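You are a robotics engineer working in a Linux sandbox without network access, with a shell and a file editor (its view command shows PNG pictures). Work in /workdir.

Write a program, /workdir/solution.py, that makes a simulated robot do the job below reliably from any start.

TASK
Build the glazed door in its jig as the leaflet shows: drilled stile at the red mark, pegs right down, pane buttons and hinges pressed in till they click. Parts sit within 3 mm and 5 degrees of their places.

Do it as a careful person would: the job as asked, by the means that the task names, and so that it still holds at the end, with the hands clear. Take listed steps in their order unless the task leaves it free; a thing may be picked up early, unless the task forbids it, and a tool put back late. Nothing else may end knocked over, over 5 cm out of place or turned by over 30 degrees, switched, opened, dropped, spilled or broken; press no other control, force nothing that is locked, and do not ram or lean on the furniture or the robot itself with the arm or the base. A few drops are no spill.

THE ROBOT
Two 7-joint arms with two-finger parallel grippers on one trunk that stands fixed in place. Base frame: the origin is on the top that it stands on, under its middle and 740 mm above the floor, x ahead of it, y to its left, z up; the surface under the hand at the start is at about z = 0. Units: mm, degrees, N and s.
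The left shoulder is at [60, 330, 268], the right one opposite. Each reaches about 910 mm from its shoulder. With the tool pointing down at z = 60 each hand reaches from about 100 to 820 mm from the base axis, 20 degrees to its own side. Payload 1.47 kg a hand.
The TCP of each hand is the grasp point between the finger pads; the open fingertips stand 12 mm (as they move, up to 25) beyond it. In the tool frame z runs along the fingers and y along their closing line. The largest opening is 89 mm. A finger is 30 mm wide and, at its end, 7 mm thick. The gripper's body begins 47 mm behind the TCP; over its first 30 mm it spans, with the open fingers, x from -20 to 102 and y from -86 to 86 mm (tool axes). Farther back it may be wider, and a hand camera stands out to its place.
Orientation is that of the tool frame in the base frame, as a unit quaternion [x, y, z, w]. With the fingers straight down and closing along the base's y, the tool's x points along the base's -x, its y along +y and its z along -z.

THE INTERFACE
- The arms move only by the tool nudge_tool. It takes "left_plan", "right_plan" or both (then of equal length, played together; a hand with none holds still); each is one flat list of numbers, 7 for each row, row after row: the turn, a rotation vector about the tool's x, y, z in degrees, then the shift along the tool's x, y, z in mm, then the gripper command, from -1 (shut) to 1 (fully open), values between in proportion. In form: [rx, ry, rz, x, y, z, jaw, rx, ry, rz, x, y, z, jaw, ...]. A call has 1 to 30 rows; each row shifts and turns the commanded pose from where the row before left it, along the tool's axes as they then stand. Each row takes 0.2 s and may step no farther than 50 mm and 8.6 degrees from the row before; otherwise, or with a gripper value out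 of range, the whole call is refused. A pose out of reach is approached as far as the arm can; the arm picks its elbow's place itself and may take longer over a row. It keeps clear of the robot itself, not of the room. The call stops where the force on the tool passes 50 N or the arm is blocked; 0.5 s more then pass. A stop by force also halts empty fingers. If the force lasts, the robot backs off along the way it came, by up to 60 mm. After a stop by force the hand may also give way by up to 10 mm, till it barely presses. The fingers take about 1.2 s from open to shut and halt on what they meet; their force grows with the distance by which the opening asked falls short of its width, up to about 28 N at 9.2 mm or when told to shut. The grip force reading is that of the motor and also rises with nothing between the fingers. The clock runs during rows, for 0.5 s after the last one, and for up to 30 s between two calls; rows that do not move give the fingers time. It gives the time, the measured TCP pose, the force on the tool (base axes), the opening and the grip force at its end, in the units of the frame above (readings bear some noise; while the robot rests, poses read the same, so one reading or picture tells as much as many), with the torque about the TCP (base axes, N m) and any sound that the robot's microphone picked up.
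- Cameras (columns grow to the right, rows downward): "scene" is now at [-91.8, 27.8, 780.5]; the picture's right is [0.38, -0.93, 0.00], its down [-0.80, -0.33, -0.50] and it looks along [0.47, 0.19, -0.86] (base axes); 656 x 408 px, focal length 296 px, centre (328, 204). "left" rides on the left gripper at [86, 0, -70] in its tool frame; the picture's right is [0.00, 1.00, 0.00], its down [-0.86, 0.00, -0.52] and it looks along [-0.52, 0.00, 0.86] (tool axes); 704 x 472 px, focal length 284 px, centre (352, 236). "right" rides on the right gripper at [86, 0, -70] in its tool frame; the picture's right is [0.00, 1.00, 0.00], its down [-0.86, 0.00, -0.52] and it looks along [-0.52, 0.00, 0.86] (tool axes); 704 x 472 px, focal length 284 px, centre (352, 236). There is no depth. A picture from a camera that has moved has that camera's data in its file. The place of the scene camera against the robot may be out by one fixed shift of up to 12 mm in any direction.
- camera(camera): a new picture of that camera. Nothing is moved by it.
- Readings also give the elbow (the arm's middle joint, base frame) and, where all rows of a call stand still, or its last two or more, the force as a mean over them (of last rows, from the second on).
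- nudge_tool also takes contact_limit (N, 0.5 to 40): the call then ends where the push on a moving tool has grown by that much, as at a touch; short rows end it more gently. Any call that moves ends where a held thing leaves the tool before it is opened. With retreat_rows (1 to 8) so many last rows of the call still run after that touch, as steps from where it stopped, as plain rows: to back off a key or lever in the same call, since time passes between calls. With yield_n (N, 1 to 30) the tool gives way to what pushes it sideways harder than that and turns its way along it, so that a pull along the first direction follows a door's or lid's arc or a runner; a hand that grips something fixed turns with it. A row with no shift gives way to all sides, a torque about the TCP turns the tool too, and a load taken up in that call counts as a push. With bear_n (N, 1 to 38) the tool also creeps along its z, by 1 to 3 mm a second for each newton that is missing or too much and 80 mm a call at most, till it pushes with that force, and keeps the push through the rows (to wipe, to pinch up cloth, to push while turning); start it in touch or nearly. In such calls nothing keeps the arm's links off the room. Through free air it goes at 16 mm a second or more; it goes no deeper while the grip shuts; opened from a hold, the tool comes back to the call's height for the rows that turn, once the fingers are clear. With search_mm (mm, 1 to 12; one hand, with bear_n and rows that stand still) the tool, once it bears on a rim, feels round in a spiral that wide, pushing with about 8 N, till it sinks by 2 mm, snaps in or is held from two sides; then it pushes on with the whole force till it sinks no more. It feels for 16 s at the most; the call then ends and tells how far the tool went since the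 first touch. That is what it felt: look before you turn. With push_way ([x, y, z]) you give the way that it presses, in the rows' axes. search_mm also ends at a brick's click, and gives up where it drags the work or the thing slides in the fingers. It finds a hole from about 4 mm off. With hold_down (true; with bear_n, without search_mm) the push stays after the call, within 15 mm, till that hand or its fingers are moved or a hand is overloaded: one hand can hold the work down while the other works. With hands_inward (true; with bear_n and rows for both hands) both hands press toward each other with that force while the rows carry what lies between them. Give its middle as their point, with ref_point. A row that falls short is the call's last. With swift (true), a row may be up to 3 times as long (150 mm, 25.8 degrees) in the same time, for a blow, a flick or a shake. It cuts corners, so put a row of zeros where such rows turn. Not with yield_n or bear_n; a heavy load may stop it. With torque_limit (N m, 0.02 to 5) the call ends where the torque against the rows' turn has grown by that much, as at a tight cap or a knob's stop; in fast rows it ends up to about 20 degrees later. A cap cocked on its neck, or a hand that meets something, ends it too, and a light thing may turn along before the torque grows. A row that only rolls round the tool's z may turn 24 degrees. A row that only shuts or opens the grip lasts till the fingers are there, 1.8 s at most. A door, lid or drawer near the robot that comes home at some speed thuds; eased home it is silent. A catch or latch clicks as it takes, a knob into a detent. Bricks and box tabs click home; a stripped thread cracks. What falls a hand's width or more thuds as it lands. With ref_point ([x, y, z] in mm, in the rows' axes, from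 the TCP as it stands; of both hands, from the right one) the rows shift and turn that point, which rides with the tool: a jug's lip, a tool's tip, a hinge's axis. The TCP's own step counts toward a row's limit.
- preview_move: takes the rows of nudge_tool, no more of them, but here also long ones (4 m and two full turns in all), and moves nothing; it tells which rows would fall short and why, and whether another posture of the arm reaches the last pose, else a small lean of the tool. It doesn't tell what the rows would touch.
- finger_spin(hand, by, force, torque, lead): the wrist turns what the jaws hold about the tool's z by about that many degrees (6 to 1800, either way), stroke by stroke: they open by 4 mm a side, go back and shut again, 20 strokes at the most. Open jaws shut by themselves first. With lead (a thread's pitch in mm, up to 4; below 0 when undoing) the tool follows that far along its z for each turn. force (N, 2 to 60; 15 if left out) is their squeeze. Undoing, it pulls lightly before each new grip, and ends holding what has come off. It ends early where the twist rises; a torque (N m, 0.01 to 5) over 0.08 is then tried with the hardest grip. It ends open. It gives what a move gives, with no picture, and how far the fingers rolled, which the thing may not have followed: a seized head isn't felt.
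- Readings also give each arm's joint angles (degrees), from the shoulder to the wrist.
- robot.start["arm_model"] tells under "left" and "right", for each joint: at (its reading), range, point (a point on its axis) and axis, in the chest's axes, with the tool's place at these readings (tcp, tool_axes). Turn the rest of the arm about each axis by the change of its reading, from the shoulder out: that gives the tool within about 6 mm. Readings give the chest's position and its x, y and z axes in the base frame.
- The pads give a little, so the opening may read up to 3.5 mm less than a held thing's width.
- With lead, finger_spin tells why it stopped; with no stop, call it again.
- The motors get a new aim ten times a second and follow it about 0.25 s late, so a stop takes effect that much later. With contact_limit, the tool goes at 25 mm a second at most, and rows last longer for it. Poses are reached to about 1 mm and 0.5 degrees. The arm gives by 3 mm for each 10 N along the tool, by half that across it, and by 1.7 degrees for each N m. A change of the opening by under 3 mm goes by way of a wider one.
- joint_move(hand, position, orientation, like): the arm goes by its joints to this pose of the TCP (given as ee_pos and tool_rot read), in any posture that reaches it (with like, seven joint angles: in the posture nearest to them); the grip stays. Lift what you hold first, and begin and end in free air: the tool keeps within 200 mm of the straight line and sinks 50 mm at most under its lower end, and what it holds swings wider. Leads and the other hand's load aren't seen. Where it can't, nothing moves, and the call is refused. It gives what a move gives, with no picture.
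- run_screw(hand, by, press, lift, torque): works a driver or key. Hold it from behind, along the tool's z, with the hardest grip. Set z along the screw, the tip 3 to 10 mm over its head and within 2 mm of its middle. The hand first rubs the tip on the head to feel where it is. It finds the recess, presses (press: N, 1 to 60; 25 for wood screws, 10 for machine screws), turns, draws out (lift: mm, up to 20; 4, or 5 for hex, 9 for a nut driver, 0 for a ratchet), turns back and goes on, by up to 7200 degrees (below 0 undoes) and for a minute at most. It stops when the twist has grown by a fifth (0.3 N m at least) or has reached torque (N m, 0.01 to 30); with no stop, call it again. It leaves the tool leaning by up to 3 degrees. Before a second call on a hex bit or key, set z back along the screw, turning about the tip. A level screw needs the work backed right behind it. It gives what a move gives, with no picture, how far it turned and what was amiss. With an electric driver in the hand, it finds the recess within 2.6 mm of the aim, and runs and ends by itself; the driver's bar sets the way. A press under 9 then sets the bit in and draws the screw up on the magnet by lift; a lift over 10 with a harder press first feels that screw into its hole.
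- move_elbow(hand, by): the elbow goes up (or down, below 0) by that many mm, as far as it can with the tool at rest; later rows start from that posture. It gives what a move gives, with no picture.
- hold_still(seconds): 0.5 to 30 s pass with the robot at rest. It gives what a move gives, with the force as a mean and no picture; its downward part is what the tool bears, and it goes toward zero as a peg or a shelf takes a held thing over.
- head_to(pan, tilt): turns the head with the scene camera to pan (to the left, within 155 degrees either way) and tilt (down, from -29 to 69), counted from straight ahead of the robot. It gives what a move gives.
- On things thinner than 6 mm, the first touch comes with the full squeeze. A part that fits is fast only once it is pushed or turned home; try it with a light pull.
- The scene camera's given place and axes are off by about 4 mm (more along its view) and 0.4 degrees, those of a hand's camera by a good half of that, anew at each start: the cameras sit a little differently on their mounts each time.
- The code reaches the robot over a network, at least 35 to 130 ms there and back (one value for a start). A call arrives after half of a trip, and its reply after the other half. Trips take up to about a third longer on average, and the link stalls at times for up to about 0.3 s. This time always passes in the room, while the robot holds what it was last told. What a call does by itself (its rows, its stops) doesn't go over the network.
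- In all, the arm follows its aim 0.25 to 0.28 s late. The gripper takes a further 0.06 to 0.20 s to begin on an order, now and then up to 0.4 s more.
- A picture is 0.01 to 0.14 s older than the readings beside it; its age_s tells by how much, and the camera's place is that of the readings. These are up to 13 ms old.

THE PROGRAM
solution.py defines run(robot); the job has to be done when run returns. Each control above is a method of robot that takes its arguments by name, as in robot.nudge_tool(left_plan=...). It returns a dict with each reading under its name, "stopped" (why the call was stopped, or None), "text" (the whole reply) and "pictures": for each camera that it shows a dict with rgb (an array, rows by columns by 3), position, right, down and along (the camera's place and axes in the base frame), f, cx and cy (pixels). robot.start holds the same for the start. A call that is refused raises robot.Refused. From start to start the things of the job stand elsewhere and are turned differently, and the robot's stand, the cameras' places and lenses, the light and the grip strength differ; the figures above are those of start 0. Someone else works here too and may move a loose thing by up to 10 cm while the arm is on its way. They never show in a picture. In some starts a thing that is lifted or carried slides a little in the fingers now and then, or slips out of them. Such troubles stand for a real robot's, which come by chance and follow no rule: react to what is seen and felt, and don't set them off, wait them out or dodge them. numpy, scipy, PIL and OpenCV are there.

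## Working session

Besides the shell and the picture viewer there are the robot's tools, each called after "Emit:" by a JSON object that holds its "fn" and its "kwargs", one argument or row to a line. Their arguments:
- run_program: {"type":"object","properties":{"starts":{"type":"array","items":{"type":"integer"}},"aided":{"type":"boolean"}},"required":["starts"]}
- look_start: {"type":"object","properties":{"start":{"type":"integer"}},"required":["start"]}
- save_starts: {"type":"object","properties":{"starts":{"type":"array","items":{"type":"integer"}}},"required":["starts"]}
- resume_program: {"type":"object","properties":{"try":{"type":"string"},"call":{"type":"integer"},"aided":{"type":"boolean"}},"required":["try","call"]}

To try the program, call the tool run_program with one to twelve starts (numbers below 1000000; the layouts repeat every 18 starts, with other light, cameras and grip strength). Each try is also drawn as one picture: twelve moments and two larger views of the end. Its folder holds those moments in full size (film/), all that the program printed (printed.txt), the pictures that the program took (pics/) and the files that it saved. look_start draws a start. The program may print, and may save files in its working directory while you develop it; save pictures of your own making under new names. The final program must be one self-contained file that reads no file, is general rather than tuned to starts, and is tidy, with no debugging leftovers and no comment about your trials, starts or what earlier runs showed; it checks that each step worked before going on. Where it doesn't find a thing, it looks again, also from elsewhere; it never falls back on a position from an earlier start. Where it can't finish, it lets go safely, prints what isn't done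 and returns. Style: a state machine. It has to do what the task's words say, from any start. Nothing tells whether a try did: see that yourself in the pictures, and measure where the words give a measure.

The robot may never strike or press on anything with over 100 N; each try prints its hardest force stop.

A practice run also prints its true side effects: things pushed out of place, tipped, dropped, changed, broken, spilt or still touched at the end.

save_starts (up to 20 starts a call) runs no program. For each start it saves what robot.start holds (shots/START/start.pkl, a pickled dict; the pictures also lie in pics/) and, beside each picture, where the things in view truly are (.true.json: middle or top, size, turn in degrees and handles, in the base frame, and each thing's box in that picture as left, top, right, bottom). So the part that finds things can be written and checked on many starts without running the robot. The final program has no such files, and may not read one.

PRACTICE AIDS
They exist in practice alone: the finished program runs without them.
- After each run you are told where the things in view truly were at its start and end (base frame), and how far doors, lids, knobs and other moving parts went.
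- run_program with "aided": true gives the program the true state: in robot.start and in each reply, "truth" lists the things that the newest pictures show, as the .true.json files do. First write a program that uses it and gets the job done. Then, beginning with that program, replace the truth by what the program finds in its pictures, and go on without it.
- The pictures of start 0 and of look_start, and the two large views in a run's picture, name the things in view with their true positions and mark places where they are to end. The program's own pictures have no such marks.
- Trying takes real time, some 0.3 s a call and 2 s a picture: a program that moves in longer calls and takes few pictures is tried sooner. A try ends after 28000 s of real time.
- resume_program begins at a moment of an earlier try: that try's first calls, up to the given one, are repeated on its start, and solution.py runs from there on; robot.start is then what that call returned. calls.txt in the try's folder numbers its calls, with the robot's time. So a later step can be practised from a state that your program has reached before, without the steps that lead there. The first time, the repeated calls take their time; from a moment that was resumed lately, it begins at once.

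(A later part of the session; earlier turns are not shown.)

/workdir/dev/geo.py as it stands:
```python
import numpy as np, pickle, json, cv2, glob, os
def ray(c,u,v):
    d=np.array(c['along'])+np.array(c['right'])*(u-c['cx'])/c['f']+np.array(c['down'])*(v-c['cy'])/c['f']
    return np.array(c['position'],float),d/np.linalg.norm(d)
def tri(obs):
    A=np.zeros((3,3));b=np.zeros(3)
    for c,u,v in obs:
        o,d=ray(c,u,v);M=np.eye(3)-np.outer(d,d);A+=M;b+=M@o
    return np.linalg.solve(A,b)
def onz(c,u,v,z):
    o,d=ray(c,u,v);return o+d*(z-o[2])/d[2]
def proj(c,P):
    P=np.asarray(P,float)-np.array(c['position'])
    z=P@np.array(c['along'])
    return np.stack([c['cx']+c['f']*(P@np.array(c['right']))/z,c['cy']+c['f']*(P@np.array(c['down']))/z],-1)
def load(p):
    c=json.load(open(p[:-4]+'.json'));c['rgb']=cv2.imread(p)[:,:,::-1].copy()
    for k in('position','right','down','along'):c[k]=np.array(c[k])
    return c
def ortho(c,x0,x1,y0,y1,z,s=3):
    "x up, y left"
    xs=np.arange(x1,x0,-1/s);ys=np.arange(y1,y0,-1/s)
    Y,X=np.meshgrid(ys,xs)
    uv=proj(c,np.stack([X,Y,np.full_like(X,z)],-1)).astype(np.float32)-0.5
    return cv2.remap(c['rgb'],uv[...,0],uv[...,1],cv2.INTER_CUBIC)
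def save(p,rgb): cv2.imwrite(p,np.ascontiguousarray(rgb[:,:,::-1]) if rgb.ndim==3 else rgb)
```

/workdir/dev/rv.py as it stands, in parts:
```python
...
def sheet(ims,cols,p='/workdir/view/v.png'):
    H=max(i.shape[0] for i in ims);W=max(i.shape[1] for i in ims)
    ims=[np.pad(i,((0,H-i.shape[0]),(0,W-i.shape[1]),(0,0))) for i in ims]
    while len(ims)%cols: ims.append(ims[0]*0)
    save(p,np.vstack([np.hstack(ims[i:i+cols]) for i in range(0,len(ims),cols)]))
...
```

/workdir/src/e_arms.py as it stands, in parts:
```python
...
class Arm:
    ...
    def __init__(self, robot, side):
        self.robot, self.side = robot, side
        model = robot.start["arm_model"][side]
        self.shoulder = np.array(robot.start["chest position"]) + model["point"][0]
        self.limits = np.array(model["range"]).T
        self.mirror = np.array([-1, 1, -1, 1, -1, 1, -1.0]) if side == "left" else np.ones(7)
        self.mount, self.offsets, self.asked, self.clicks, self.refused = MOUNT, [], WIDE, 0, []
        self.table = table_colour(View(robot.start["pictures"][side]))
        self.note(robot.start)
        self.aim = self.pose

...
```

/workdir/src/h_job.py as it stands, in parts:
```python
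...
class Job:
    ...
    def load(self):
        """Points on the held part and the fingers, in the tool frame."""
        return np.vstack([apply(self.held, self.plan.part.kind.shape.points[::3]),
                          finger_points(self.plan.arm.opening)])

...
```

```bash
cd /workdir && cat > dev/t_123.py <<'E'
from rv import *
d='/workdir/runs/049_start123/pics/'
ims=[]
for n in [366,368,372,378,380,470,472,479,481,495,497,509,511,517,524,526,540,544,550,557,559,567,574,576,588,592,598,602,604,606,611,613,620,624,630,632]:
    p=glob.glob(d+f'{n}_*.png')[0]; pic=load(p)
    R=np.array([pic['right'],pic['down'],pic['along']]); 
    tgt=np.array([425,195,10]) if n<630 else np.array([252,-23,16])
    q=R@(tgt-np.array(pic['position'])); u=(q[:2]/q[2]*pic['f']+(pic['cx'],pic['cy'])).astype(int)
    r=int(60*pic['f']/q[2]); r=min(r,230); u=np.clip(u,r,np.array([704,472])-r)
    im=cv2.resize(pic['rgb'][u[1]-r:u[1]+r,u[0]-r:u[0]+r],(220,220),interpolation=cv2.INTER_AREA).copy()
    cv2.putText(im,str(n),(2,14),0,0.5,(255,0,0),1); ims.append(im)
sheet(ims,6)
E
cd dev && python3 t_123.py
```

```text
(no output)
```

View /workdir/view/v.png

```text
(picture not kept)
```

```bash
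cd /workdir && cat src/g_planning.py; grep -n "PEGS\b\|RACK\|^JIG_BULK\|LEAFLET" src/b_models.py
```

```text
from f_cell import *
# --------------------------------------------------------------------------- choosing a grasp

HOVER = 62.0
RELEASE = 7.0
DROP_ASIDE = 8.0
DRAW = 45.0
EASY = 7.0
FINGERTIPS = sorted(grasps([(0, 0, 0)], 0, (0, 10, 20), yaws=(0,)), key=lambda grasp: grasp.cost)


def way_out(tool):
    """The steepest way up that keeps a thing midway between the fingers."""
    return unit(UP - tool[2, 1] * tool[:3, 1])


class Stance:
    """How an arm holds a part in one place: the part's pose, the tool's, and the posture above."""

    def __init__(self, place, tool, opening=0.0, cost=0.0):
        self.place, self.tool, self.joints, self.opening, self.cost = place, tool, None, opening, cost

    @property
    def hover(self):
        return pose(HOVER * way_out(self.tool)) @ self.tool

    def resembles(self, other):
        return length((self.tool - other.tool)[:3, 3]) < 12 and acos(self.tool[:3, 2] @ other.tool[:3, 2]) < 14


def slant_cost(tool):
    lean, roll = acos(-tool[2, 2]), abs(tool[2, 1])
    return (lean / 40) ** 2 + 3 * roll ** 2 if lean < 68 and roll < 0.8 else np.inf


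def finger_room(space, tool, width, slack, overlap):
    """The least room that the fingers have while they come down on a part and shut."""
    fingers = apply(tool, np.vstack([finger_points(width), finger_points(width + slack)]))
    return space.distances(fingers + (overlap + np.array([0, 10, 25, 45]))[:, None, None] * way_out(tool), 8).min()


def stance(space, places, grasp, slacks, overlap, near):
    """The easiest stance for a grasp on a part in any of the like poses, or None."""
    best, close = None, space.around(places[0][:3, 3], 170)
    for place in sorted(places, key=lambda place: slant_cost(place @ grasp.tool)):
        tool = place @ grasp.tool
        if slant_cost(tool) > (best.cost - 0.3 if best else 99):
            break
        rooms = ((finger_room(close, tool, grasp.width, slack, overlap), slack) for slack in slacks)
        room, slack = next((entry for entry in rooms if entry[0] > 0.8), (0, 0))
        opening = grasp.width + slack
        low = room and space.posture(tool, opening, near)
        cost = low and low[1] + slant_cost(tool) + np.exp(-room / 2) + (slacks[0] - slack) / 20
        if low and (best is None or cost < best.cost):
            option = Stance(place, tool, opening, cost)
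            high = space.posture(option.hover, opening, low[0], 1 / 15)
            if high and np.abs(high[0] - low[0]).max() < 35 and all(
                    space.arm.may_take(end, opening) for end in (raised(tool, -1.5), option.hover)):
                best, option.joints = option, high[0]
    return best


class Plan:
    """One arm takes a part with one grasp and sets it down: in the door, or without a goal on the bench."""

    def __init__(self, arm, part, grasp, pick, put, goal, cost):
        self.arm, self.part, self.grasp, self.pick, self.put = arm, part, grasp, pick, put
        self.goal, self.cost = goal, cost

    def at_cost(self, cost):
        return Plan(self.arm, self.part, self.grasp, self.pick, self.put, self.goal, cost)

    def then(self, sequel):
        """This plan, costed as the first of two; None if it has no sequel."""
        return sequel and self.at_cost(1.5 + 0.3 * self.cost + sequel.cost)


def cheapest(options):
    return min(filter(None, options), key=lambda option: option.cost, default=None)


class Planner:
    """Finds the ways to bring one part to one goal."""

    def __init__(self, cell, part, goal, failed):
        self.cell, self.part, self.goal, self.failed = cell, part, goal, failed
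        self.spaces = {arm: cell.space(arm, part) for arm in cell.arms}
        self.known = {}

    def stance(self, arm, grasp, place, slacks, overlap=0.0, near=None):
        key = arm, grasp, place.tobytes(), slacks
            places = [place @ twin for twin in self.part.kind.twins]
            self.known[key] = stance(self.spaces[arm], places, grasp, slacks, overlap, near)

    def between(self, start, end, goal):
        best = None
        for grasp, arm in itertools.product(self.part.kind.grasps, self.cell.arms):
            cost = grasp.cost + 0.3 * (arm in self.cell.parked) + 0.3 * sum(plan.arm is arm for plan in self.failed)
            if (best and cost + 0.6 > best.cost) or (grasp.rough and goal is not None):
                continue
            overlap = DROP_ASIDE if goal is None else grasp.overlap and grasp.overlap + 2
            pick = self.stance(arm, grasp, start, (18, 11, 6), min(grasp.overlap, 1.9))
            if not pick or (best and cost + pick.cost + 0.3 > best.cost):
                continue
            put = self.stance(arm, grasp.shut, end, (RELEASE,), overlap, pick.joints)
            if put:
                wrist_flips = (pick.joints[5] < WRIST_LOCK) != (put.joints[5] < WRIST_LOCK)
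                failures = sum(pick.resembles(plan.pick) for plan in self.failed)
                cost += pick.cost + put.cost + 2 * wrist_flips + failures ** 3
                if best is None or cost < best.cost:
                    best = Plan(arm, self.part, grasp, pick, put, goal, cost)
        return best

    def resting(self, clearing, turn):
        return clearing @ pose(-UP * (self.part.kind.shape.corners @ turn[2]).min(), turn)

    def clearings(self):
        """Spots and headings for the part on free bench, those first that both arms reach with ease."""
        cell, kind, found = self.cell, self.part.kind, []
        spots = np.array([(x, y, 0.0) for x in range(120, 560, 40) for y in range(-400, 440, 40)])
        spots = spots[[length(way_to_foot(spot)) > NEAR_FOOT + 40 for spot in spots]]
        costs = sum((length(spots - arm.shoulder) - 520) ** 2 for arm in cell.arms) \
            + 8 * (190 - Space(None, cell.screens()).distances(spots + 20 * UP, 190, table=False)) ** 2
        for spot, yaw in itertools.product(spots[costs.argsort()], range(0, 360, 45)):
            place = pose(spot, rz(yaw))
            outline = apply(self.resting(place, kind.rests[0]), kind.shape.points[::8]) * (1, 1, 0)
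            if len(found) < 176 and on_bench(outline, cell.jig, 70).all() and all(
                    shape.distance(apply(inverse(there), outline + 10 * UP)).min() > 35
                    for shape, there in cell.things(self.part)):
                found.append(place)
        return found

    def onward(self, start):
        """The plan from a pose straight to the goal, or else to a clearing from which the part can go there."""
        target = self.cell.jig @ self.goal
        plans = [self.between(start, target, self.goal)]
        for clearing in [] if plans[0] and plans[0].cost < EASY else self.clearings[::11]:
            places = [self.resting(clearing, turn) for turn in self.part.kind.rests]
            first = next(filter(None, (self.between(start, place, None) for place in places)), None)
            plans.append(first and first.then(self.between(places[0], target, self.goal)))
        return cheapest(plans)

    def best(self):
        """The plan for the part; failing an easy one, it is laid on another side, or just out in the open."""
        start = self.part.pose
        plans = [self.onward(start)]
        for clearing in [] if plans[0] and plans[0].cost < EASY else self.clearings[::11]:
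            for place in (self.resting(clearing, turn) for turn in self.part.kind.tumbles):
                first = self.between(start, place, None)
                plans.append(first and first.then(self.onward(place)))
            first = self.between(start, self.resting(clearing, start[:3, :3]), None)
            plans.append(first and first.at_cost(EASY + first.cost))
        return cheapest(plans)

    def put_aside(self, arm, grasp):
        """The stance in which an arm sets the part that it holds down on a clearing, or None."""
        for turn in (*self.part.kind.rests, *self.part.kind.tumbles, self.part.pose[:3, :3]):
            found = cheapest(self.stance(arm, grasp, self.resting(clearing, turn), (RELEASE,), DROP_ASIDE)
                             for clearing in self.clearings[::5])
            if found:
                return found
        return None

    def pressing(self, arm, height=None):
        """The stance in which an arm's shut fingers stand on the part, by default once it is down; or None."""
        height = height or self.goal[2, 3] + self.part.kind.shape.corners[:, 2].max()
        places = [pose((*self.part.middle[:2], height), rz(yaw)) for yaw in range(0, 360, 15)]
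        stances = (stance(self.spaces[arm], places, grasp, (0,), 2.0, None) for grasp in FINGERTIPS)
        return next(filter(None, stances), None)

    def drawing(self, place, goal, height=None):
        """The plan to draw the part into a pose under the fingertips, or None."""
        spots = [(self.pressing(arm, height), arm) for arm in self.cell.arms]
        return cheapest(Plan(arm, self.part, FINGERTIPS[0], spot, Stance(place, spot.tool), goal,
                             spot.cost + sum(plan.arm is arm for plan in self.failed)) for spot, arm in spots if spot)

    def drawing_in(self):
        """The plan for a part that has lodged at its goal, or None."""
        target = self.cell.jig @ self.goal
        return self.drawing(target, self.goal) if self.part.kind.press and self.part.lodged_at(target) else None

    def drawing_away(self):
        """The plan to draw the part toward free room, another way than before; or None."""
        part, cell = self.part, self.cell
        points, space = apply(part.pose, part.kind.shape.points), Space(None, cell.things(part))
        ways = rz(yaw_of(cell.jig) + np.arange(0, 360, 15)) @ (DRAW, 0, 0)
        tried = [apply(end.place, part.kind.shape.middle) for plan in self.failed for end in (plan.pick, plan.put)]

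        def merit(way):
            path = points + np.linspace(0.1, 1, 10)[:, None, None] * way + 1.5 * UP
            room = space.distances(path, 25, table=False).min(1)
            return room.mean() + 3 * room.min() - 100 * (not on_bench(path[-1], cell.jig).all()) \
                - 8 * sum(length(part.middle + way - place) < DRAW / 2 for place in tried)

        top = Terrain([(part.kind.shape, part.pose)], 6).under(part.middle)
        return None if cell.in_rack(part) else self.drawing(pose(max(ways, key=merit)) @ part.pose, None, top)
9:RACK_X, RACK_TOP = 160.0, 14.0
10:RACK_HOLES = (21.0, 63.0, 105.0, 147.0)
25:RACK = box(146, 174, -165, 165, 0, RACK_TOP)
28:JIG_BULK = Shape(jig_solids(26, 20) + [RACK, box(-120, 120, -160, 160, 0, BED)], spacing=50)
29:JIG_TIMBER = Shape(jig_solids(22.3, 17.2)[1:] + [RACK], spacing=50)
32:LEAFLET = Shape([Prism([(193, 0), (385, 0), (385, 270), (344, 270)], -212, 212)], spacing=50)
33:LEAFLET_IN_JIG = pose(turn=rx(90))
251:PEGS = Kind("peg", PEG, "brown", [(a * 80, b * 120, BED, 0) for a, b in CORNERS], peg_grasps(), 24,
252:            [rx(90)], [(RACK_X, y, 4) for y in RACK_HOLES], anchors=[(0, 0, 14)], rests=(rx(90), rx(50)), press=16)
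261:               [(RACK_X, -y, RACK_TOP - 8) for y in RACK_HOLES], anchors=[(0, 0, 4)],
266:PEGS.twins += [twin @ pose((0, 0, 34), rx(180)) for twin in PEGS.twins]
267:STEPS = (DRILLED_STILE, PLAIN_STILE, RAILS, PEGS, LONG_BAR, SHORT_BAR, PANES, BUTTONS, HINGES)
```

```bash
cd /workdir && for s in 114 115 120 121 124 125; do echo "== $s"; cut -c1-110 runs/049_start$s/printed.txt | sed 's/was stopped on its way: stopped//'; done; sed -n 175,305p src/b_models.py
```

```text
== 114
carry: the left arm  in row 11 (left hand): the held thing left the tool; the c
carry: the left arm  in row 11 (left hand): the held thing left the tool; the c
== 115
pick: the drilled stile isn't where it was
carry: the drilled stile isn't in the fingers as it should be
carry: the rail isn't in the fingers as it should be
carry: the short bar isn't in the fingers as it should be
carry: the short bar isn't in the fingers as it should be
carry: the right arm  in row 11 (right hand): the held thing left the tool; the
carry: the right arm  in row 11 (right hand): the held thing left the tool; the
carry: the right arm  in row 11 (right hand): the held thing left the tool; the
carry: the right arm  in row 3 (right hand): the held thing left the tool; the 
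carry: the right arm  in row 20 (right hand): the held thing left the tool; the
carry: the right arm  in row 10 (right hand): the held thing left the tool; the
== 120
carry: the rail isn't in the fingers as it should be
carry: the rail isn't in the fingers as it should be
== 121
pick: the rail isn't where it was
carry: the left arm  in row 14 (left hand): the held thing left the tool; the c
== 124
carry: the left arm  in row 19 (left hand): the held thing left the tool; the c
carry: the peg isn't in the fingers as it should be
carry: the right arm  in row 2 (right hand): the held thing left the tool; the 
carry: the pane button isn't in the fingers as it should be
== 125
carry: the right arm  in row 14 (right hand): the held thing left the tool; the

def frame_grasps(shifts, far, lap):
    return grasps([(x, 3, 5.5) for x in shifts], 46, (0, 15, 30)) \
        + skew_grasps([(x, 3, 7.5) for x in (0, 35, -35)], 46, (0, 20), 10) \
        + [grasp for side in SIDES for (x, y, z), width in (((far, 3, 6), 46), (lap, 40))
           for grasp in grasps([(side * x, y, z)], width, (0, 25, 50), cost=2, rough=True)] \
        + pinches((0, -9, 0), (0, -9, 18), (160, 180, 200), [0]) + pinches((0, 9, 0), (0, 9, 18), (-20, 0, 20), [0])


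def bar_grasps(shifts, far):
    return grasps([(x, 0, 2.7) for x in shifts], 20, (0, 15, 30, 45)) \
        + skew_grasps([(x, 0, 7.2) for x in far], 20, (0, 15, 30), 14) \
        + [grasp for x in (27, -27) for grasp in pinches((x, 2, 0), (x, 2, 18), (-20, 0, 20), [0])]


def pane_grasps():
    return grasps([(x, 0, 0.5) for x in (0, 26, 41)], 54, (0, 8, 16, 28), overlap=4.5) \
        + grasps([(x, 0, -2) for x in (0, 26, 46)], 54, (20, 35), cost=1, rough=True)


def peg_grasps():
    return grasps([(0, 0, 13)], 8, (0, 20), yaws=(0,), overlap=6.5) \
        + grasps([(0, 0, 21)], 8, (0, 20), yaws=(0,), cost=1) \
        + grasps([(0, 0, 23)], 8, (30,), (-11.9,), yaws=(0,), cost=1, overlap=10) \
        + grasps([(0, 0, 26)], 8, (40,), (-11.4,), yaws=(0,), cost=1, overlap=10.5) \
        + grasps([(0, 0, 17)], 8, (50, 70, 90), (-14, 0, 14), yaws=(0,), depth=1.8, cost=1, rough=True) \
        + pinches((2.4, 0, 0), (2.4, 0, 34), range(210, 331, 10), (0, -12, 12, -16, 16))


def button_grasps():
    return grasps([(x, 0, 11) for x in (0, 7, -7)], 12.6, (0,), yaws=(0,)) \
        + grasps([(0, 0, 12.3), (4, 0, 12.3), (-4, 0, 12.3), (0, 0, 15.5)], 12.6, (15, 30, 45), yaws=(0,)) \
        + grasps([(0, 0, 9)], 24, range(0, 181, 15), (-11, -5, 5, 11), yaws=(0,), depth=3, rough=True) \
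        + pinches((0, -12, 8), (0, 6.3, 20.7)) + pinches((0, 0, 0), (0, 0, 22), [0])


def hinge_grasps():
    return [grasp for width, yaws, cost in ((14, (0, 180), 0), (13, (90, 270), 1.5))
            for grasp in grasps([(6.2, 0, 36)], width, (0, 20, 40), (6,), yaws=yaws, cost=cost)
            + grasps([(6.2, 0, 38)], width, (45, 60), (-10,), yaws=yaws, cost=cost + 1)] \
        + [grasp for x, y in ((6.5, 0), (6.5, 7), (0, 7), (-6.5, 7))
           for ways in ((range(120, 241, 10), (-10, 10)), ((75, 90, 105, 255, 270, 285), [0]))
           for grasp in pinches((6.2 - x, -y, 36), (6.2 + x, y, 36), *ways)] \
        + [grasp for side in SIDES
           for grasp in pinches((0, -12.9, 4), (0, 12.9, 4), side * np.arange(0, 91, 18), [side * 11])] \
        + [grasp for x in (3, 9) for grasp in pinches((x, 0, 0), (x, 0, 60.2), range(10, 360, 20), [0])] \
        + pinches((-7.5, 0, 0), (-7.5, 0, 12.8), (70, 90, 110), [0])


class Kind:
    """A sort of part: its looks, where the door needs it, and how it can lie and be held.

    anchors are its points that other parts take up, homes its places in the rack, tumbles the ways
    it may lie other than upright, rests those in which it is set down on the bench; from all of
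    these it falls into the first. It clicks home under the force snap, or is pressed down with the
    force press once it has been let go.
    """

    def __init__(self, name, shape, tone, goals, holds, symmetry=1, tumbles=(), homes=(), anchors=(),
                 rests=(rx(0), rx(42), rx(-42)), snap=0, press=0):
        self.name, self.shape, self.tone, self.anchors = name, shape, tone, anchors
        self.rests, self.snap, self.press = rests, snap, press
        self.goals = [pose(place, rz(yaw)) for *place, yaw in goals]
        self.grasps = sorted(holds, key=lambda grasp: grasp.cost)
        self.twins = [pose(turn=rz(360 * k / symmetry)) for k in range(symmetry)]
        self.round = symmetry > 2
        self.core = (shape.points[::5] + shape.middle) / 2
        self.tumbles, self.homes = list(tumbles), [pose(place) for place in homes]


ROLLED = (rx(90), rx(-90), rx(180))
STILE_GRASPS = frame_grasps((0, 15, -15), 80, (122, 0, 2.7))
DRILLED_STILE = Kind("drilled stile", stile_shape(True), "wood", [(80, 0, BED, 90)], STILE_GRASPS, tumbles=ROLLED)
PLAIN_STILE = Kind("plain stile", stile_shape(False), "wood", [(-80, 0, BED, -90)], STILE_GRASPS, tumbles=ROLLED)
RAILS = Kind("rail", rail_shape(), "wood", [(0, 120, BED, 180), (0, -120, BED, 0)],
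             frame_grasps((0, 15, -15, 30, -30), 48, (85, 0, 8)), tumbles=ROLLED, anchors=[(80, 0, 5), (-80, 0, 5)])
PEGS = Kind("peg", PEG, "brown", [(a * 80, b * 120, BED, 0) for a, b in CORNERS], peg_grasps(), 24,
            [rx(90)], [(RACK_X, y, 4) for y in RACK_HOLES], anchors=[(0, 0, 14)], rests=(rx(90), rx(50)), press=16)
LONG_BAR = Kind("long bar", long_bar_shape(), "wood", [(0, 0, BED, 90)], bar_grasps((0, 25), (30, 55, 80)), 2,
                ROLLED, anchors=[(104, 0, 8), (-104, 0, 8)])
SHORT_BAR = Kind("short bar", short_bar_shape(), "wood", [(0, 0, BED, 0)], bar_grasps((32, 43, 21), (25, 45)), 2,
                 ROLLED, anchors=[(64, 0, 8), (0, 0, 5), (-64, 0, 8)])
PANES = Kind("pane", PANE, "glass", [(a * 32, b * 52, BED + 13, 90) for a, b in CORNERS], pane_grasps(), 2,
             anchors=[(47, 0, -3), (-47, 0, -3), (0, 27, -3), (0, -27, -3)], press=4)
BUTTONS = Kind("pane button", BUTTON, "pale", [(a * 32, b * 107, FACE - 8, 0) for a, b in CORNERS],
               button_grasps(), 24, [rx(tilt) for tilt in (62, 40, 90, 116, 180)],
               [(RACK_X, -y, RACK_TOP - 8) for y in RACK_HOLES], anchors=[(0, 0, 4)],
               rests=(rx(40), rx(62), rx(20)), snap=20)
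HINGES = Kind("hinge", hinge_shape(), "pale", [(83.6, y, FACE - 12, 0) for y in (-62, 62)], hinge_grasps(),
              tumbles=[ry(92), ry(-104), ry(96) @ rz(48), ry(96) @ rz(-48), rx(110), rx(-110)],
              anchors=[(0, 0, 4)], rests=(rx(0),), snap=25)
PEGS.twins += [twin @ pose((0, 0, 34), rx(180)) for twin in PEGS.twins]
STEPS = (DRILLED_STILE, PLAIN_STILE, RAILS, PEGS, LONG_BAR, SHORT_BAR, PANES, BUTTONS, HINGES)
SURE, INSPECTED = 1.75, 3.0


class Part:
    """A part that has been seen, with its goal and its nominal pose there once it is built in."""

    def __init__(self, kind, place, worth=0.0, views=()):
        self.kind, self.pose, self.goal, self.nominal = kind, place, None, None
        self.worth, self.views = worth, list(views)

    @property
    def middle(self):
        return apply(self.pose, self.kind.shape.middle)

    @property
    def level(self):
        return self.pose[2, 2] > 0.9995

    def covers(self, place):
        """Whether it lies in the way of a like part that is to go into a pose."""
        room = apply(inverse(self.pose) @ raised(place, 5), self.kind.shape.points)
        return self.kind.shape.distance(room).min() < 3

    def lodged_at(self, place):
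        """Whether it lies near enough to a pose to be drawn into it."""
        near = length(self.middle - apply(place, self.kind.shape.middle)) < self.kind.shape.reach / 2
        return near and min(gap(self.pose, place @ twin)[1] for twin in self.kind.twins) < 20

    def overlaps(self, other):
        """Whether both would fill the same room."""
        core = apply(inverse(other.pose) @ self.pose, self.kind.core)
        return (other.kind.shape.distance(core) < -0.5).mean() > 0.15 + 0.5 * (other.kind is not self.kind)

    def explains(self, other):
        """Whether what was taken for the other part is really this one."""
        eye, into = other.views[-1].eye, inverse(self.pose)
        core = apply(other.pose, other.kind.core)
        return self.kind.shape.hides(apply(into, core + 30 * unit(core - eye)), apply(into, eye), 1).mean() > 0.5
```

View /workdir/runs/049_start115/film.png

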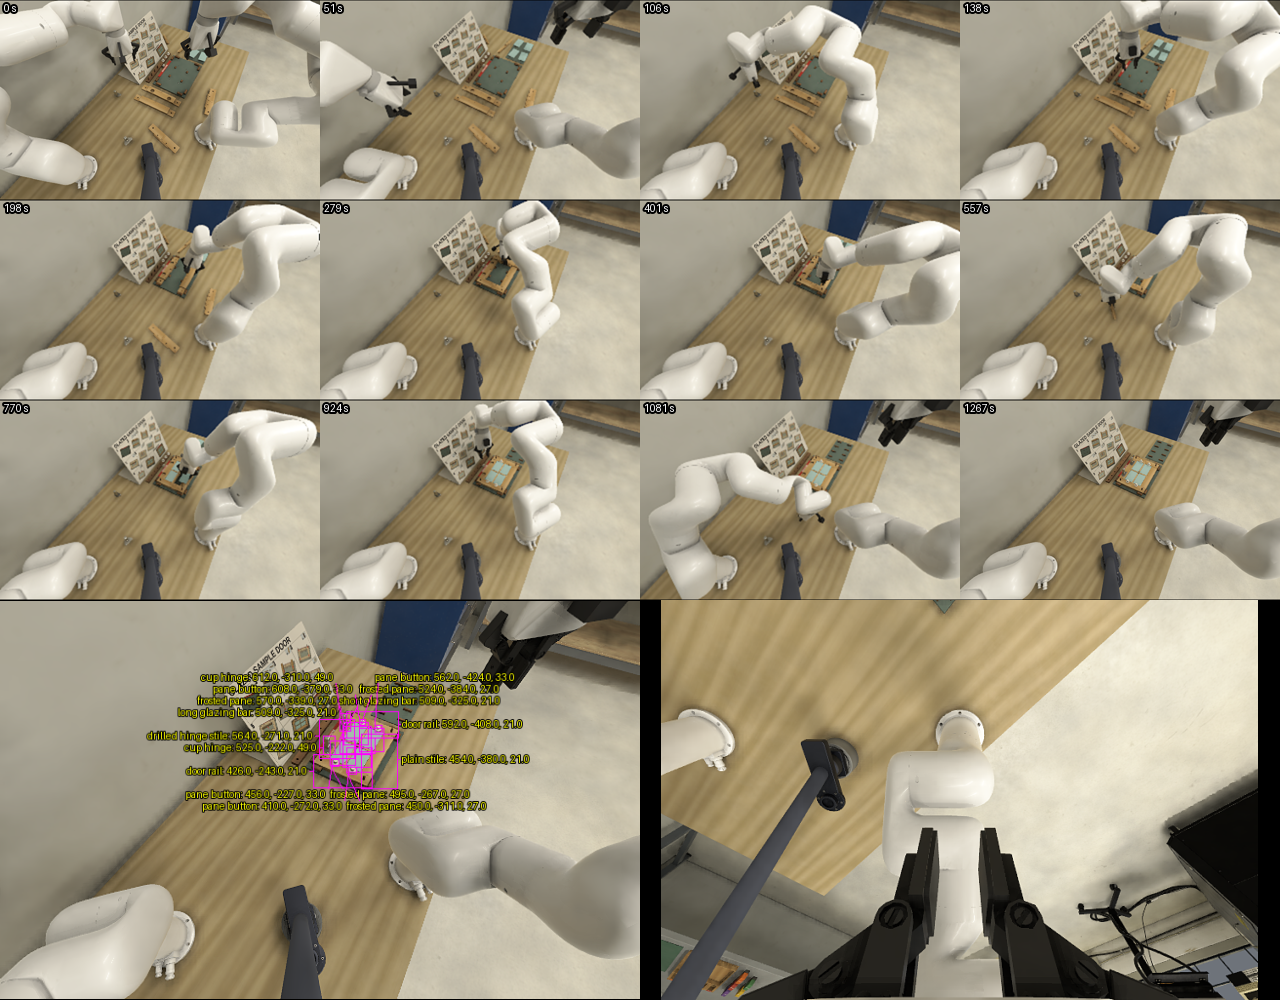

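```bash
cd /workdir && sed -n 1,60p src/b_models.py; grep -n "^PEG \|^PEG=\|^BUTTON " src/b_models.py; sed -n 108,174p src/b_models.py
```

```text
from a_geometry import *
# --------------------------------------------------------------------------- the workplace
# The jig's frame has its origin on the table under the door's middle, x toward the red mark.

SIDES = (1, -1)
CORNERS = list(itertools.product(SIDES, SIDES))
BED = 12.0
FACE = BED + 18.0
RACK_X, RACK_TOP = 160.0, 14.0
RACK_HOLES = (21.0, 63.0, 105.0, 147.0)
PANE_REST = 14.0
BENCH = (-360.0, 385.0, -505.0, 800.0)


def jig_solids(tall, short):
    """The jig, with its outer and inner blocks up to the given heights."""
    solids = [box(-120, 120, -160, 160, 0, 11), box(101.5, 119.5, -90, 90, 4, 16)]
    for a, b in CORNERS:
        solids += [box(a * 100.5, a * 116, b * 100, b * 136, 4, tall),
                   box(a * 62, a * 98, b * 140.5, b * 156, 4, tall),
                   box(a * 40.2, a * 53.5, b * 36, b * 56, 4, short)]
    return solids


RACK = box(146, 174, -165, 165, 0, RACK_TOP)
JIG = Shape(jig_solids(22.3, 17.2),
            [line for a, b in CORNERS for line in loop(circle(3.35, a * 32, b * 70), 12.3)], 3.5)
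JIG_BULK = Shape(jig_solids(26, 20) + [RACK, box(-120, 120, -160, 160, 0, BED)], spacing=50)
JIG_TIMBER = Shape(jig_solids(22.3, 17.2)[1:] + [RACK], spacing=50)
DOOR_SIDES = Shape([side for a in SIDES for side in (box(a * 99, a * 100, -140, 140, BED, FACE),
                                                     box(-100, 100, a * 139, a * 140, BED, FACE))], spacing=50)
LEAFLET = Shape([Prism([(193, 0), (385, 0), (385, 270), (344, 270)], -212, 212)], spacing=50)
LEAFLET_IN_JIG = pose(turn=rx(90))
TRAY = Shape([box(x - 18, x + 18, y - 3, y + 3, 0, PANE_REST) for x in (-88, -1) for y in (-218, -281, -348, -411)]
             + [box(-118, 29, -438, -190, 0, 4)], spacing=500)
WALL = Shape([box(BENCH[1], 900, -2000, 2000, -100, 2000)], spacing=500)
ARM_FEET = [(60, 330), (60, -330)]
TRUNK = Shape([rod(60, 0, 120), rod(50, 0, 300, -25), rod(70, 300, 800, -85)]
              + [rod(63, 0, 330, *foot) for foot in ARM_FEET], spacing=50)

# --------------------------------------------------------------------------- the hand

WIDE = 89.0
MOUNT = pose((85.8, 0, -70), ry(-31.11) @ rz(90))


def tip_of(opening):
    """How far the fingertips stand beyond the TCP: the fingers swing on links."""
    return np.sqrt(55.0 ** 2 - (opening / 2 - 9) ** 2) - 30


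def hand_solids(opening):
    """What of the hand blocks its own camera, in the tool frame."""
    tip, pad = tip_of(opening), opening / 2
    solids = [box(-20, 22, -90, 90, -110, -46)]
    for b in SIDES:
        solids += [box(-15, 15, b * (pad + 0.6), b * (pad + 7), tip - 60, tip),
                   box(-15, 15, b * (pad + 0.6), b * (pad + 14), tip - 60, tip - 17),
                   box(-16, 17, b * (pad + 4), b * (pad + 22), -70, tip - 43),
                   box(-16, 17, b * (pad + 4), b * (pad + 55), -70, tip - 54)]
129:PEG = Shape([rod(3.8, 2.5, 31.5), rod(2.45, 0, 34)], spacing=1)
130:BUTTON = Shape([rod(2.6, 0, 9), rod(12, 8, 10), rod(6.3, 9, 20.7), rod(5.2, 9, 22)], spacing=1.5)
    solids = [box(-93.6, 93.6, -10, 10, 0, 8.8)]
    for a in SIDES:
        solids += [box(a * 10.3, a * 93.6, -10, 10, 0, 13), box(a * 10.3, a * 107.5, -4, 4, 13, 18)]
    return Shape(solids, spacing=2)


def short_bar_shape():
    solids = [box(-53.6, 53.6, -10, 10, 9.2, 13), box(-67.5, 67.5, -4, 4, 13, 18)]
    return Shape(solids + [box(a * 10.3, a * 53.6, -10, 10, 0, 13) for a in SIDES], spacing=2)


def hinge_shape():
    plate = [(-12.4, -23), (-10.6, -24.9), (-1.2, -24.9), (14.5, -10.8),
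             (14.5, 10.8), (-1.2, 24.9), (-10.6, 24.9), (-12.4, 23)]
    marks = [line for b in SIDES for line in loop(circle(3.6, -7, b * 19, 10), 13.2)]
    marks += [((-0.4, a[0], z + a[1]), (-0.4, b[0], z + b[1]))
              for z in (37.2, 52.2) for a, b in loop(circle(2.6, count=12), 0)]
    return Shape([Prism(plate, 11.3, 12.8), box(-0.3, 12.7, -7, 7, 12, 60.2), rod(12.9, 0, 12)],
                 marks, 1.5)


PEG = Shape([rod(3.8, 2.5, 31.5), rod(2.45, 0, 34)], spacing=1)
BUTTON = Shape([rod(2.6, 0, 9), rod(12, 8, 10), rod(6.3, 9, 20.7), rod(5.2, 9, 22)], spacing=1.5)
PANE = Shape([box(-47, 47, -27, 27, 0, 4)], spacing=2)
CUP_RIMS = Shape([box(-1, 1, -1, 1, 0, 1)],
                 [line for a in SIDES for line in loop(circle(13.3, a * 62, -4, 48), 18)])


class Grasp:
    """The tool's pose on a part, and the part's width between the fingers.

    With an overlap, the tips meet the door that far before the part is down.
    A rough grasp only serves to move the part to a better place on the bench.
    Fingers that come askew square the part up as they shut, so that it ends in the grasp called shut.
    """

    def __init__(self, tool, width, cost=0.0, overlap=0.0, rough=False, shut=None):
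        self.tool, self.width, self.cost, self.overlap, self.rough = tool, width, cost, overlap, rough
        self.shut = shut or self


def grasps(spots, width, leans, corners=(13,), yaws=(0, 180), depth=0.0, cost=0.0, **options):
    """Grasps that close along the part's y with the tips at a spot, the first spot being the best.

    Fingers that lean about the closing line hold with a corner: 13 is the lower one, below 0 the upper.
    """
    leans = sorted({side * lean for lean in leans for side in SIDES})
    back = depth - tip_of(width)
    return [Grasp(pose(spot, rz(yaw) @ ry(180 + lean)) @ pose((corner * np.sign(lean), 0, back)),
                  width, cost + (abs(lean) + length(np.subtract(spot, spots[0]))) / 25, **options)
            for spot, lean, corner, yaw in itertools.product(spots, leans, corners, yaws)]


def skew_grasps(spots, width, leans, roll):
    """Rough grasps whose closing line may also be rolled about the part's length."""
    return [Grasp(pose(spots[0], rx(angle)) @ inverse(pose(spots[0])) @ grasp.tool, width, grasp.cost, 0, True, grasp)
            for grasp in grasps(spots, width, leans, cost=1) for angle in (0, -roll, roll)]


def pinches(one, other, spins=range(0, 360, 15), corners=(0, -11, 11)):
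    """Rough grasps between two points of a part, from all round the line that joins them."""
    line = np.subtract(other, one)
    across = pose(one + line / 2, rz(atan(-line[0], line[1])) @ rx(90 - acos(unit(line)[2])))
    back = 3.5 - tip_of(length(line))
    return [Grasp(across @ pose(turn=ry(spin)) @ pose((corner, 0, back), rz(yaw)), length(line), 1.5, rough=True)
            for spin, corner, yaw in itertools.product(spins, corners, (0, 180))]
```

```bash
cd /workdir && sed -n 1,12p src/e_arms.py; grep -n "def \|^class " src/e_arms.py | tr '\n' ';' | sed 's/  */ /g'; echo; sed -n '/def slide/,/^class Space/p' src/e_arms.py; sed -n '/^class Terrain/,$p' src/a_geometry.py
```

```text
from d_finding import *
# --------------------------------------------------------------------------- the arms

UPPER_ARM = np.array([52.5, 0, 293])
FOREARM = np.array([-77.5, 0, 342.5])
WRIST = np.array([-76, 0, 246.8])
WRIST_LOCK, LOAD_SWAY, NEAR_FOOT = -10.0, 14.0, 215.0
STILL = np.zeros((6, 2))


class Trouble(Exception):
    """A step didn't go as planned."""
11:class Trouble(Exception):;15:class Arm:;18: def __init__(self, robot, side):;31: def forward(self, joints):;43: def solutions(self, tool):;67: def follow(self, tools):;82: def strain(self, joints):;88: def balls(self, joints, opening):;97: def body(self, joints, margin):;106: def note(self, reply):;107: def reading(name):;115: def listen(self, reply):;120: def may_take(self, tool, opening):;129: def swing(self, joints, tool):;136: def play(self, rows, **options):;141: def slide(self, *targets, pace=15.0, rest=0, **options):;160: def sink(self):;164: def bear(self, force, path=STILL, **options):;174: def grip(self, opening):;179: def holds(self):;182: def view_of(self, picture):;189: def offset(self):;192: def look(self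):;196:def way_to_foot(point):;201:def carried(tools, points):;206:def level_ways(start, end):;222:def pointing(yaw, lean=0.0):;227:class Space:;230: def __init__(self, arm, things):;234: def around(self, point, radius):;239: def distances(self, points, limit=130.0, table=True):;250: def arm_room(self, joints, opening):;254: def posture(self, tool, opening, near=None, pull=1 / 400):;267: def rooms(self, joints, load):;273: def passable(self, start, end, load, needed):;277: def waypoints(self, start, end):;298: def legs(self, nodes, sway):;310: def route(self, end, load, barred):;
    def slide(self, *targets, pace=15.0, rest=0, **options):
        """Go in straight lines through tool poses, pace mm a row. True if it got there."""
        rows, here = [], self.aim
        for target in targets:
            start, (distance, angle) = here, gap(here, target)
            count = int(max(distance / pace, angle / 6)) + 1
            for k in range(1, count + 1):
                there = partway(start, target, k / count)
                step, here = inverse(here) @ there, there
                rows.append(np.r_[vector_of(step), step[:3, 3]])
        rows += [np.zeros(6)] * rest
        for first in range(0, len(rows), 30):
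            self.play(rows[first:first + 30], **options)
            if self.stopped:
                break
        reached = not self.stopped and max(gap(self.pose, here)) < 4
        self.aim = here if reached else self.pose
        return reached

    def sink(self):
        """Go straight down till something touches."""
        self.slide(raised(self.aim, -self.aim[2, 3]), pace=4, contact_limit=3)

    def bear(self, force, path=STILL, **options):
        """Press straight down, while the tool follows a level path of offsets.

        That leaves the commanded pose unknown, so it is then set to the measured one.
        """
        steps = np.diff(path, axis=0, prepend=0) @ self.aim[:2, :3]
        self.play(np.c_[0 * steps, steps], bear_n=force, push_way=(-self.aim[2, :3]).tolist(), **options)
        self.aim = self.pose
        self.swing(self.joints, self.pose)

    def grip(self, opening):
        self.asked = float(np.clip(opening, 0, WIDE))
        self.play([np.zeros(6)])

    @property
    def holds(self):
        return self.opening > self.asked + 3

    def view_of(self, picture):
        """The camera's given place is steadier than the tool's, but shifted against it."""
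        tool = reported_pose(picture) @ inverse(MOUNT)
        self.offsets.append(self.pose[:3, 3] - tool[:3, 3])
        return View(picture, pose(self.offset) @ tool, self.mount, self.opening, self.table)

    @property
    def offset(self):
        return np.median(self.offsets, 0)

    def look(self):
        return self.view_of(self.listen(self.robot.camera(camera=self.side))["pictures"][self.side])


def way_to_foot(point):
    """The level way from a point to the nearer arm's foot."""
    return min((np.r_[foot - point[:2], 0] for foot in ARM_FEET), key=length)


def carried(tools, points):
    """Points of the tool frame, at each of several tool poses."""
    return points @ tools[:, :3, :3].transpose(0, 2, 1) + tools[:, None, :3, 3]


def level_ways(start, end):
    """Rows of tool poses from one to above another: straight or in a bow, turning either way, early or late."""
    turn, shift = end[:3, :3] @ start[:3, :3].T, (end - start)[:3, 3] * (1, 1, 0)
    yaw = wrap(2 * atan(*Rotation.from_matrix(turn).as_quat()[2:]))
    tilt = vector_of(rz(-yaw) @ turn)
    for spin, bow, (first, last) in itertools.product(
            (yaw, yaw - np.copysign(360, yaw)), (0, 60, -60, 130, -130, 220, -220), ((0, 1), (0, 0.6), (0.4, 1))):
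        count = max(np.hypot(length(shift), 3 * bow) / 20, (abs(spin) + length(tilt)) / (last - first) / 5.9)
        part = np.linspace(0, 1, int(count) + 3)[:, None]
        turned = np.clip((part - first) / (last - first), 0, 1)
        tools = np.tile(start, (len(part), 1, 1))
        tools[:, :3, 3] += part * shift + np.sin(np.pi * part) * bow * unit(np.cross(UP, shift))
        tools[:, :3, :3] = rz(spin * turned[:, 0]) @ turn_of(turned * tilt) @ start[:3, :3]
        yield tools


def pointing(yaw, lean=0.0):
    """The tool's turn with the fingers down, leaning toward yaw, and the camera behind them."""
    return rz(yaw) @ ry(180 - lean)


class Space:
class Terrain:
    """The height of things (shape, pose) over the bench, each widened by a margin."""

    GRID = np.stack(np.meshgrid(np.arange(-300, 1200, 2.0), np.arange(-1100, 1100, 2.0), indexing="ij"), -1)

    def __init__(self, things, margin=0):
        heights = np.zeros(self.GRID.shape[:2], np.float32)
        for shape, place in things:
            for solid in shape.solids:
                rows, columns = self.cells(apply(place, solid.corners))
                patch = np.s_[rows.min():rows.max() + 1, columns.min():columns.max() + 1]
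                normals = solid.normals @ place[:3, :3].T
                rate = np.where(np.abs(normals[:, 2]) < 1e-9, 1e-9, normals[:, 2])
                cut = (solid.limits + normals @ place[:3, 3] - self.GRID[patch] @ normals[:, :2].T) / rate
                top, bottom = cut[..., rate > 0].min(-1), cut[..., rate < 0].max(-1)
                heights[patch] = np.maximum(heights[patch], top * (bottom < np.minimum(top, 150)))
        self.heights = grown(heights, margin // 2)

    def cells(self, points):
        cells = np.round((points[..., :2] - self.GRID[0, 0]) / 2).astype(int)
        return tuple(np.moveaxis(np.clip(cells, 0, np.subtract(self.GRID.shape[:2], 1)), -1, 0))

    def under(self, points):
        return self.heights[self.cells(points)]

    def settled(self, shape, place, tilts=(8, 2)):
        """About the pose in which a shape comes to rest if it is let down, tipping by steps of these sizes."""
        middle, turn = apply(place, shape.middle), place[:3, :3]
        points = shape.points[::1 + len(shape.points) // 200] - shape.middle
        for step in tilts:
            turns = turn_of(step * np.array(list(itertools.product(range(-3, 4), range(-3, 4), [0])))) @ turn
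            arms = points @ turns.transpose(0, 2, 1)
            heights = (self.under(middle + arms) - arms[..., 2]).max(1)
            turn, middle[2] = turns[heights.argmin()], heights.min()
        return pose(middle, turn) @ pose(-shape.middle)


def grown(image, pixels):
    return cv2.dilate(image, cv2.getStructuringElement(cv2.MORPH_ELLIPSE, (2 * pixels + 1,) * 2))
```

```bash
cd /workdir && cat dev/build.py | head -70; sed -n 1,40p dev/t_plan.py; sed -n '/^class View/,/def project/p' src/c_vision.py; sed -n '/^def finger_points/,/^$/p' src/b_models.py
```

```text
import glob,re,sys
# build.py -> final solution.py ; build.py dev [RUN CALL] -> dev build (hook.py + x3.py), optionally resuming from runs/RUN/stateCALL.pkl
out=''
for f in sorted(glob.glob('/workdir/src/[a-z]_*.py')):
    t=re.sub(r'^from [a-z]_\w+ import \*\n','',open(f).read(),flags=re.M).strip('\n')
    out+=t+'\n\n\n'
a=sys.argv[1:]
if not a: out=re.sub(r'^ *(log|dbg)\(.*\n','',out,flags=re.M)
for f in (['hook.py','x3.py'] if a[:1]==['dev'] else a): out+=open('/workdir/dev/'+f).read()+'\n'
if a[:1]==['dev'] and len(a)>1: out=out.replace('#RESUME#',f'RESUME=("/workdir/runs/{a[1]}",{a[2]})')
import os;out=out.replace('#DROP#','DROP='+os.environ.get('DROP','0'))
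open('/workdir/solution.py','w').write(out.rstrip('\n')+'\n')
compile(out,'solution.py','exec')
from rv import *
from mock import Mock
import json,time
from multiprocessing import Pool
JIGS={**{n:(330,110,0) for n in(0,5,6,8)},**{n:(280,60,0) for n in(1,2,3,9,11,15,17)},**{n:(330,10,0) for n in(10,12,16)},13:(330,-90,0),14:(330,-290,0),4:(474,-290,45),7:(509,-325,45)}
HING={1:[(265,412,-81),(145,496,60)],10:[(253,521,124),(214,383,-6)],4:[(35,550,0),(239,271,90)],7:[(38,561,0),(276,352,45)],0:[(85,390,107)]}
def layout(n):
    r=Mock(n,False);c=Cell(r);x,y,a=JIGS[n];c.jig=pose((x,y,0),rz(a));th={}
    if os.path.exists(f'/workdir/dev/lay/{n}.pkl'):
        c.jig,ps=pickle.load(open(f'/workdir/dev/lay/{n}.pkl','rb'));c.parts=[Part(STEPS[k],p) for k,p in ps];return c
    for cam in['scene','left','right']:
        for t in json.load(open(f'../shots/{n}/pics/000_{cam}.true.json'))['things']: th[(t['name'],tuple(t['centre']))]=t
    K={'drilled hinge stile':DRILLED_STILE,'plain stile':PLAIN_STILE,'door rail':RAILS,'long glazing bar':LONG_BAR,'short glazing bar':SHORT_BAR,'corner peg':PEGS,'frosted pane':PANES,'pane button':BUTTONS}
    for t in th.values():
        k=K.get(t['name'])
        if k and not t['tilt']: c.parts.append(Part(k,pose(t['centre'],rz(t['yaw']+180))@pose(-k.shape.middle)))
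    for x,y,a in HING.get(n,[]): c.parts.append(Part(HINGES,c.jig@pose((x,y,0),rz(a))))
    if n==10: c.parts.append(Part(BUTTONS,c.jig@pose((123.3,-20.4,12.5),turn_of((74.8,69.5,66.3)))))
    return c
def job(n):
    c=layout(n);s=f'{n}:';T0=time.time();cnt=[0];jm=c.robot.joint_move
    def f(**k): cnt[0]+=1;return jm(**k)
    c.robot.joint_move=f
    for k in STEPS:
        s+=' '+k.name[:2].upper()
        for g in k.goals:
          for _ in range(3):
            loose=[p for p in c.parts if p.kind is k and p.goal is None]
            if not loose: break
            part=min(loose,key=lambda p:gap(p.pose,c.jig@g)[0]+1000*(not p.level))
            p=Planner(c,part,g,[]).best()
            if p is None: s+=f' NONE{part.pose[:2,3].round()}';part.pose=c.jig@g;part.goal=g;break
            a=p.arm;c.take_turn(a);s+=f' {a.side[0]}'+(f'/{acos(-p.grasp.tool[2,2]):.0f}' if p.grasp.tool[2,2]>-.999 else '')+('' if p.goal is not None else 'S')
            if c.other(a) not in c.parked: s+='!PARK'
            if not c.travel(a,p.pick.joints,p.pick.hover): s+='!GO';a.joints=p.pick.joints
            a.opening=p.grasp.width;c.robot.d[a.side+'_grip_width']=a.opening
            held=inverse(p.grasp.tool);load=np.vstack([apply(held,k.shape.points[::3]),finger_points(a.opening)]);ter=Terrain(c.things(part),12)
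            up=raised(p.pick.tool,np.clip(c.lifts(p.pick.tool[None],load,ter)[0],2,62));q=a.follow([up]);a.aim=up
            if q is not None: a.joints=q[0]
            def sl(*tools,**o): a.joints=a.follow(tools)[-1];a.aim=tools[-1];sl.n=len(tools);sl.h=max(apply(t,load)[:,2].min() for t in tools);return True
class View:
    """A picture with its camera's pose and, for a hand camera, the tool's and the table's colour."""

    def __init__(self, picture, tool=None, mount=MOUNT, opening=WIDE, table=None):
        self.rgb = np.asarray(picture["rgb"], np.uint8)
        self.focal, self.table = picture["f"], table
        self.centre = np.array([picture["cx"], picture["cy"]]) - 0.5
        self.tool, self.hand = tool, hand_solids(opening)
        self.pose = reported_pose(picture) if tool is None else tool @ mount
        self._slopes = None

    @property
    def eye(self):
        return self.pose[:3, 3]

    @property
    def slopes(self):
        """Colour gradients along the columns and the rows, evened for the exposure."""
        if self._slopes is None:
            smooth = cv2.GaussianBlur(self.rgb.astype(np.float32), (0, 0), 0.7)
            smooth *= 120 / max(np.percentile(smooth[::8, ::8], 70), 30) / 8
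            self._slopes = cv2.Sobel(smooth, -1, 1, 0), cv2.Sobel(smooth, -1, 0, 1)
        return self._slopes

    def from_tool(self):
        """The same view in the tool's frame."""
        view = copy.copy(self)
        view.tool, view.pose = pose(), inverse(self.tool) @ self.pose
        return view

    def project(self, points):
def finger_points(opening):
    """Points on the lower part of the fingers, in the tool frame."""
    tip, pad = tip_of(opening), opening / 2
    section = [(0, 0), (3.5, 0), (7, 0), (0, 8), (7, 8), (0, 17), (14, 17), (0, 30), (14, 30), (22, 43)]
    return np.array([(x, b * (pad + out), tip - back)
                     for x in np.linspace(-15, 15, 7) for b in SIDES for out, back in section])
```

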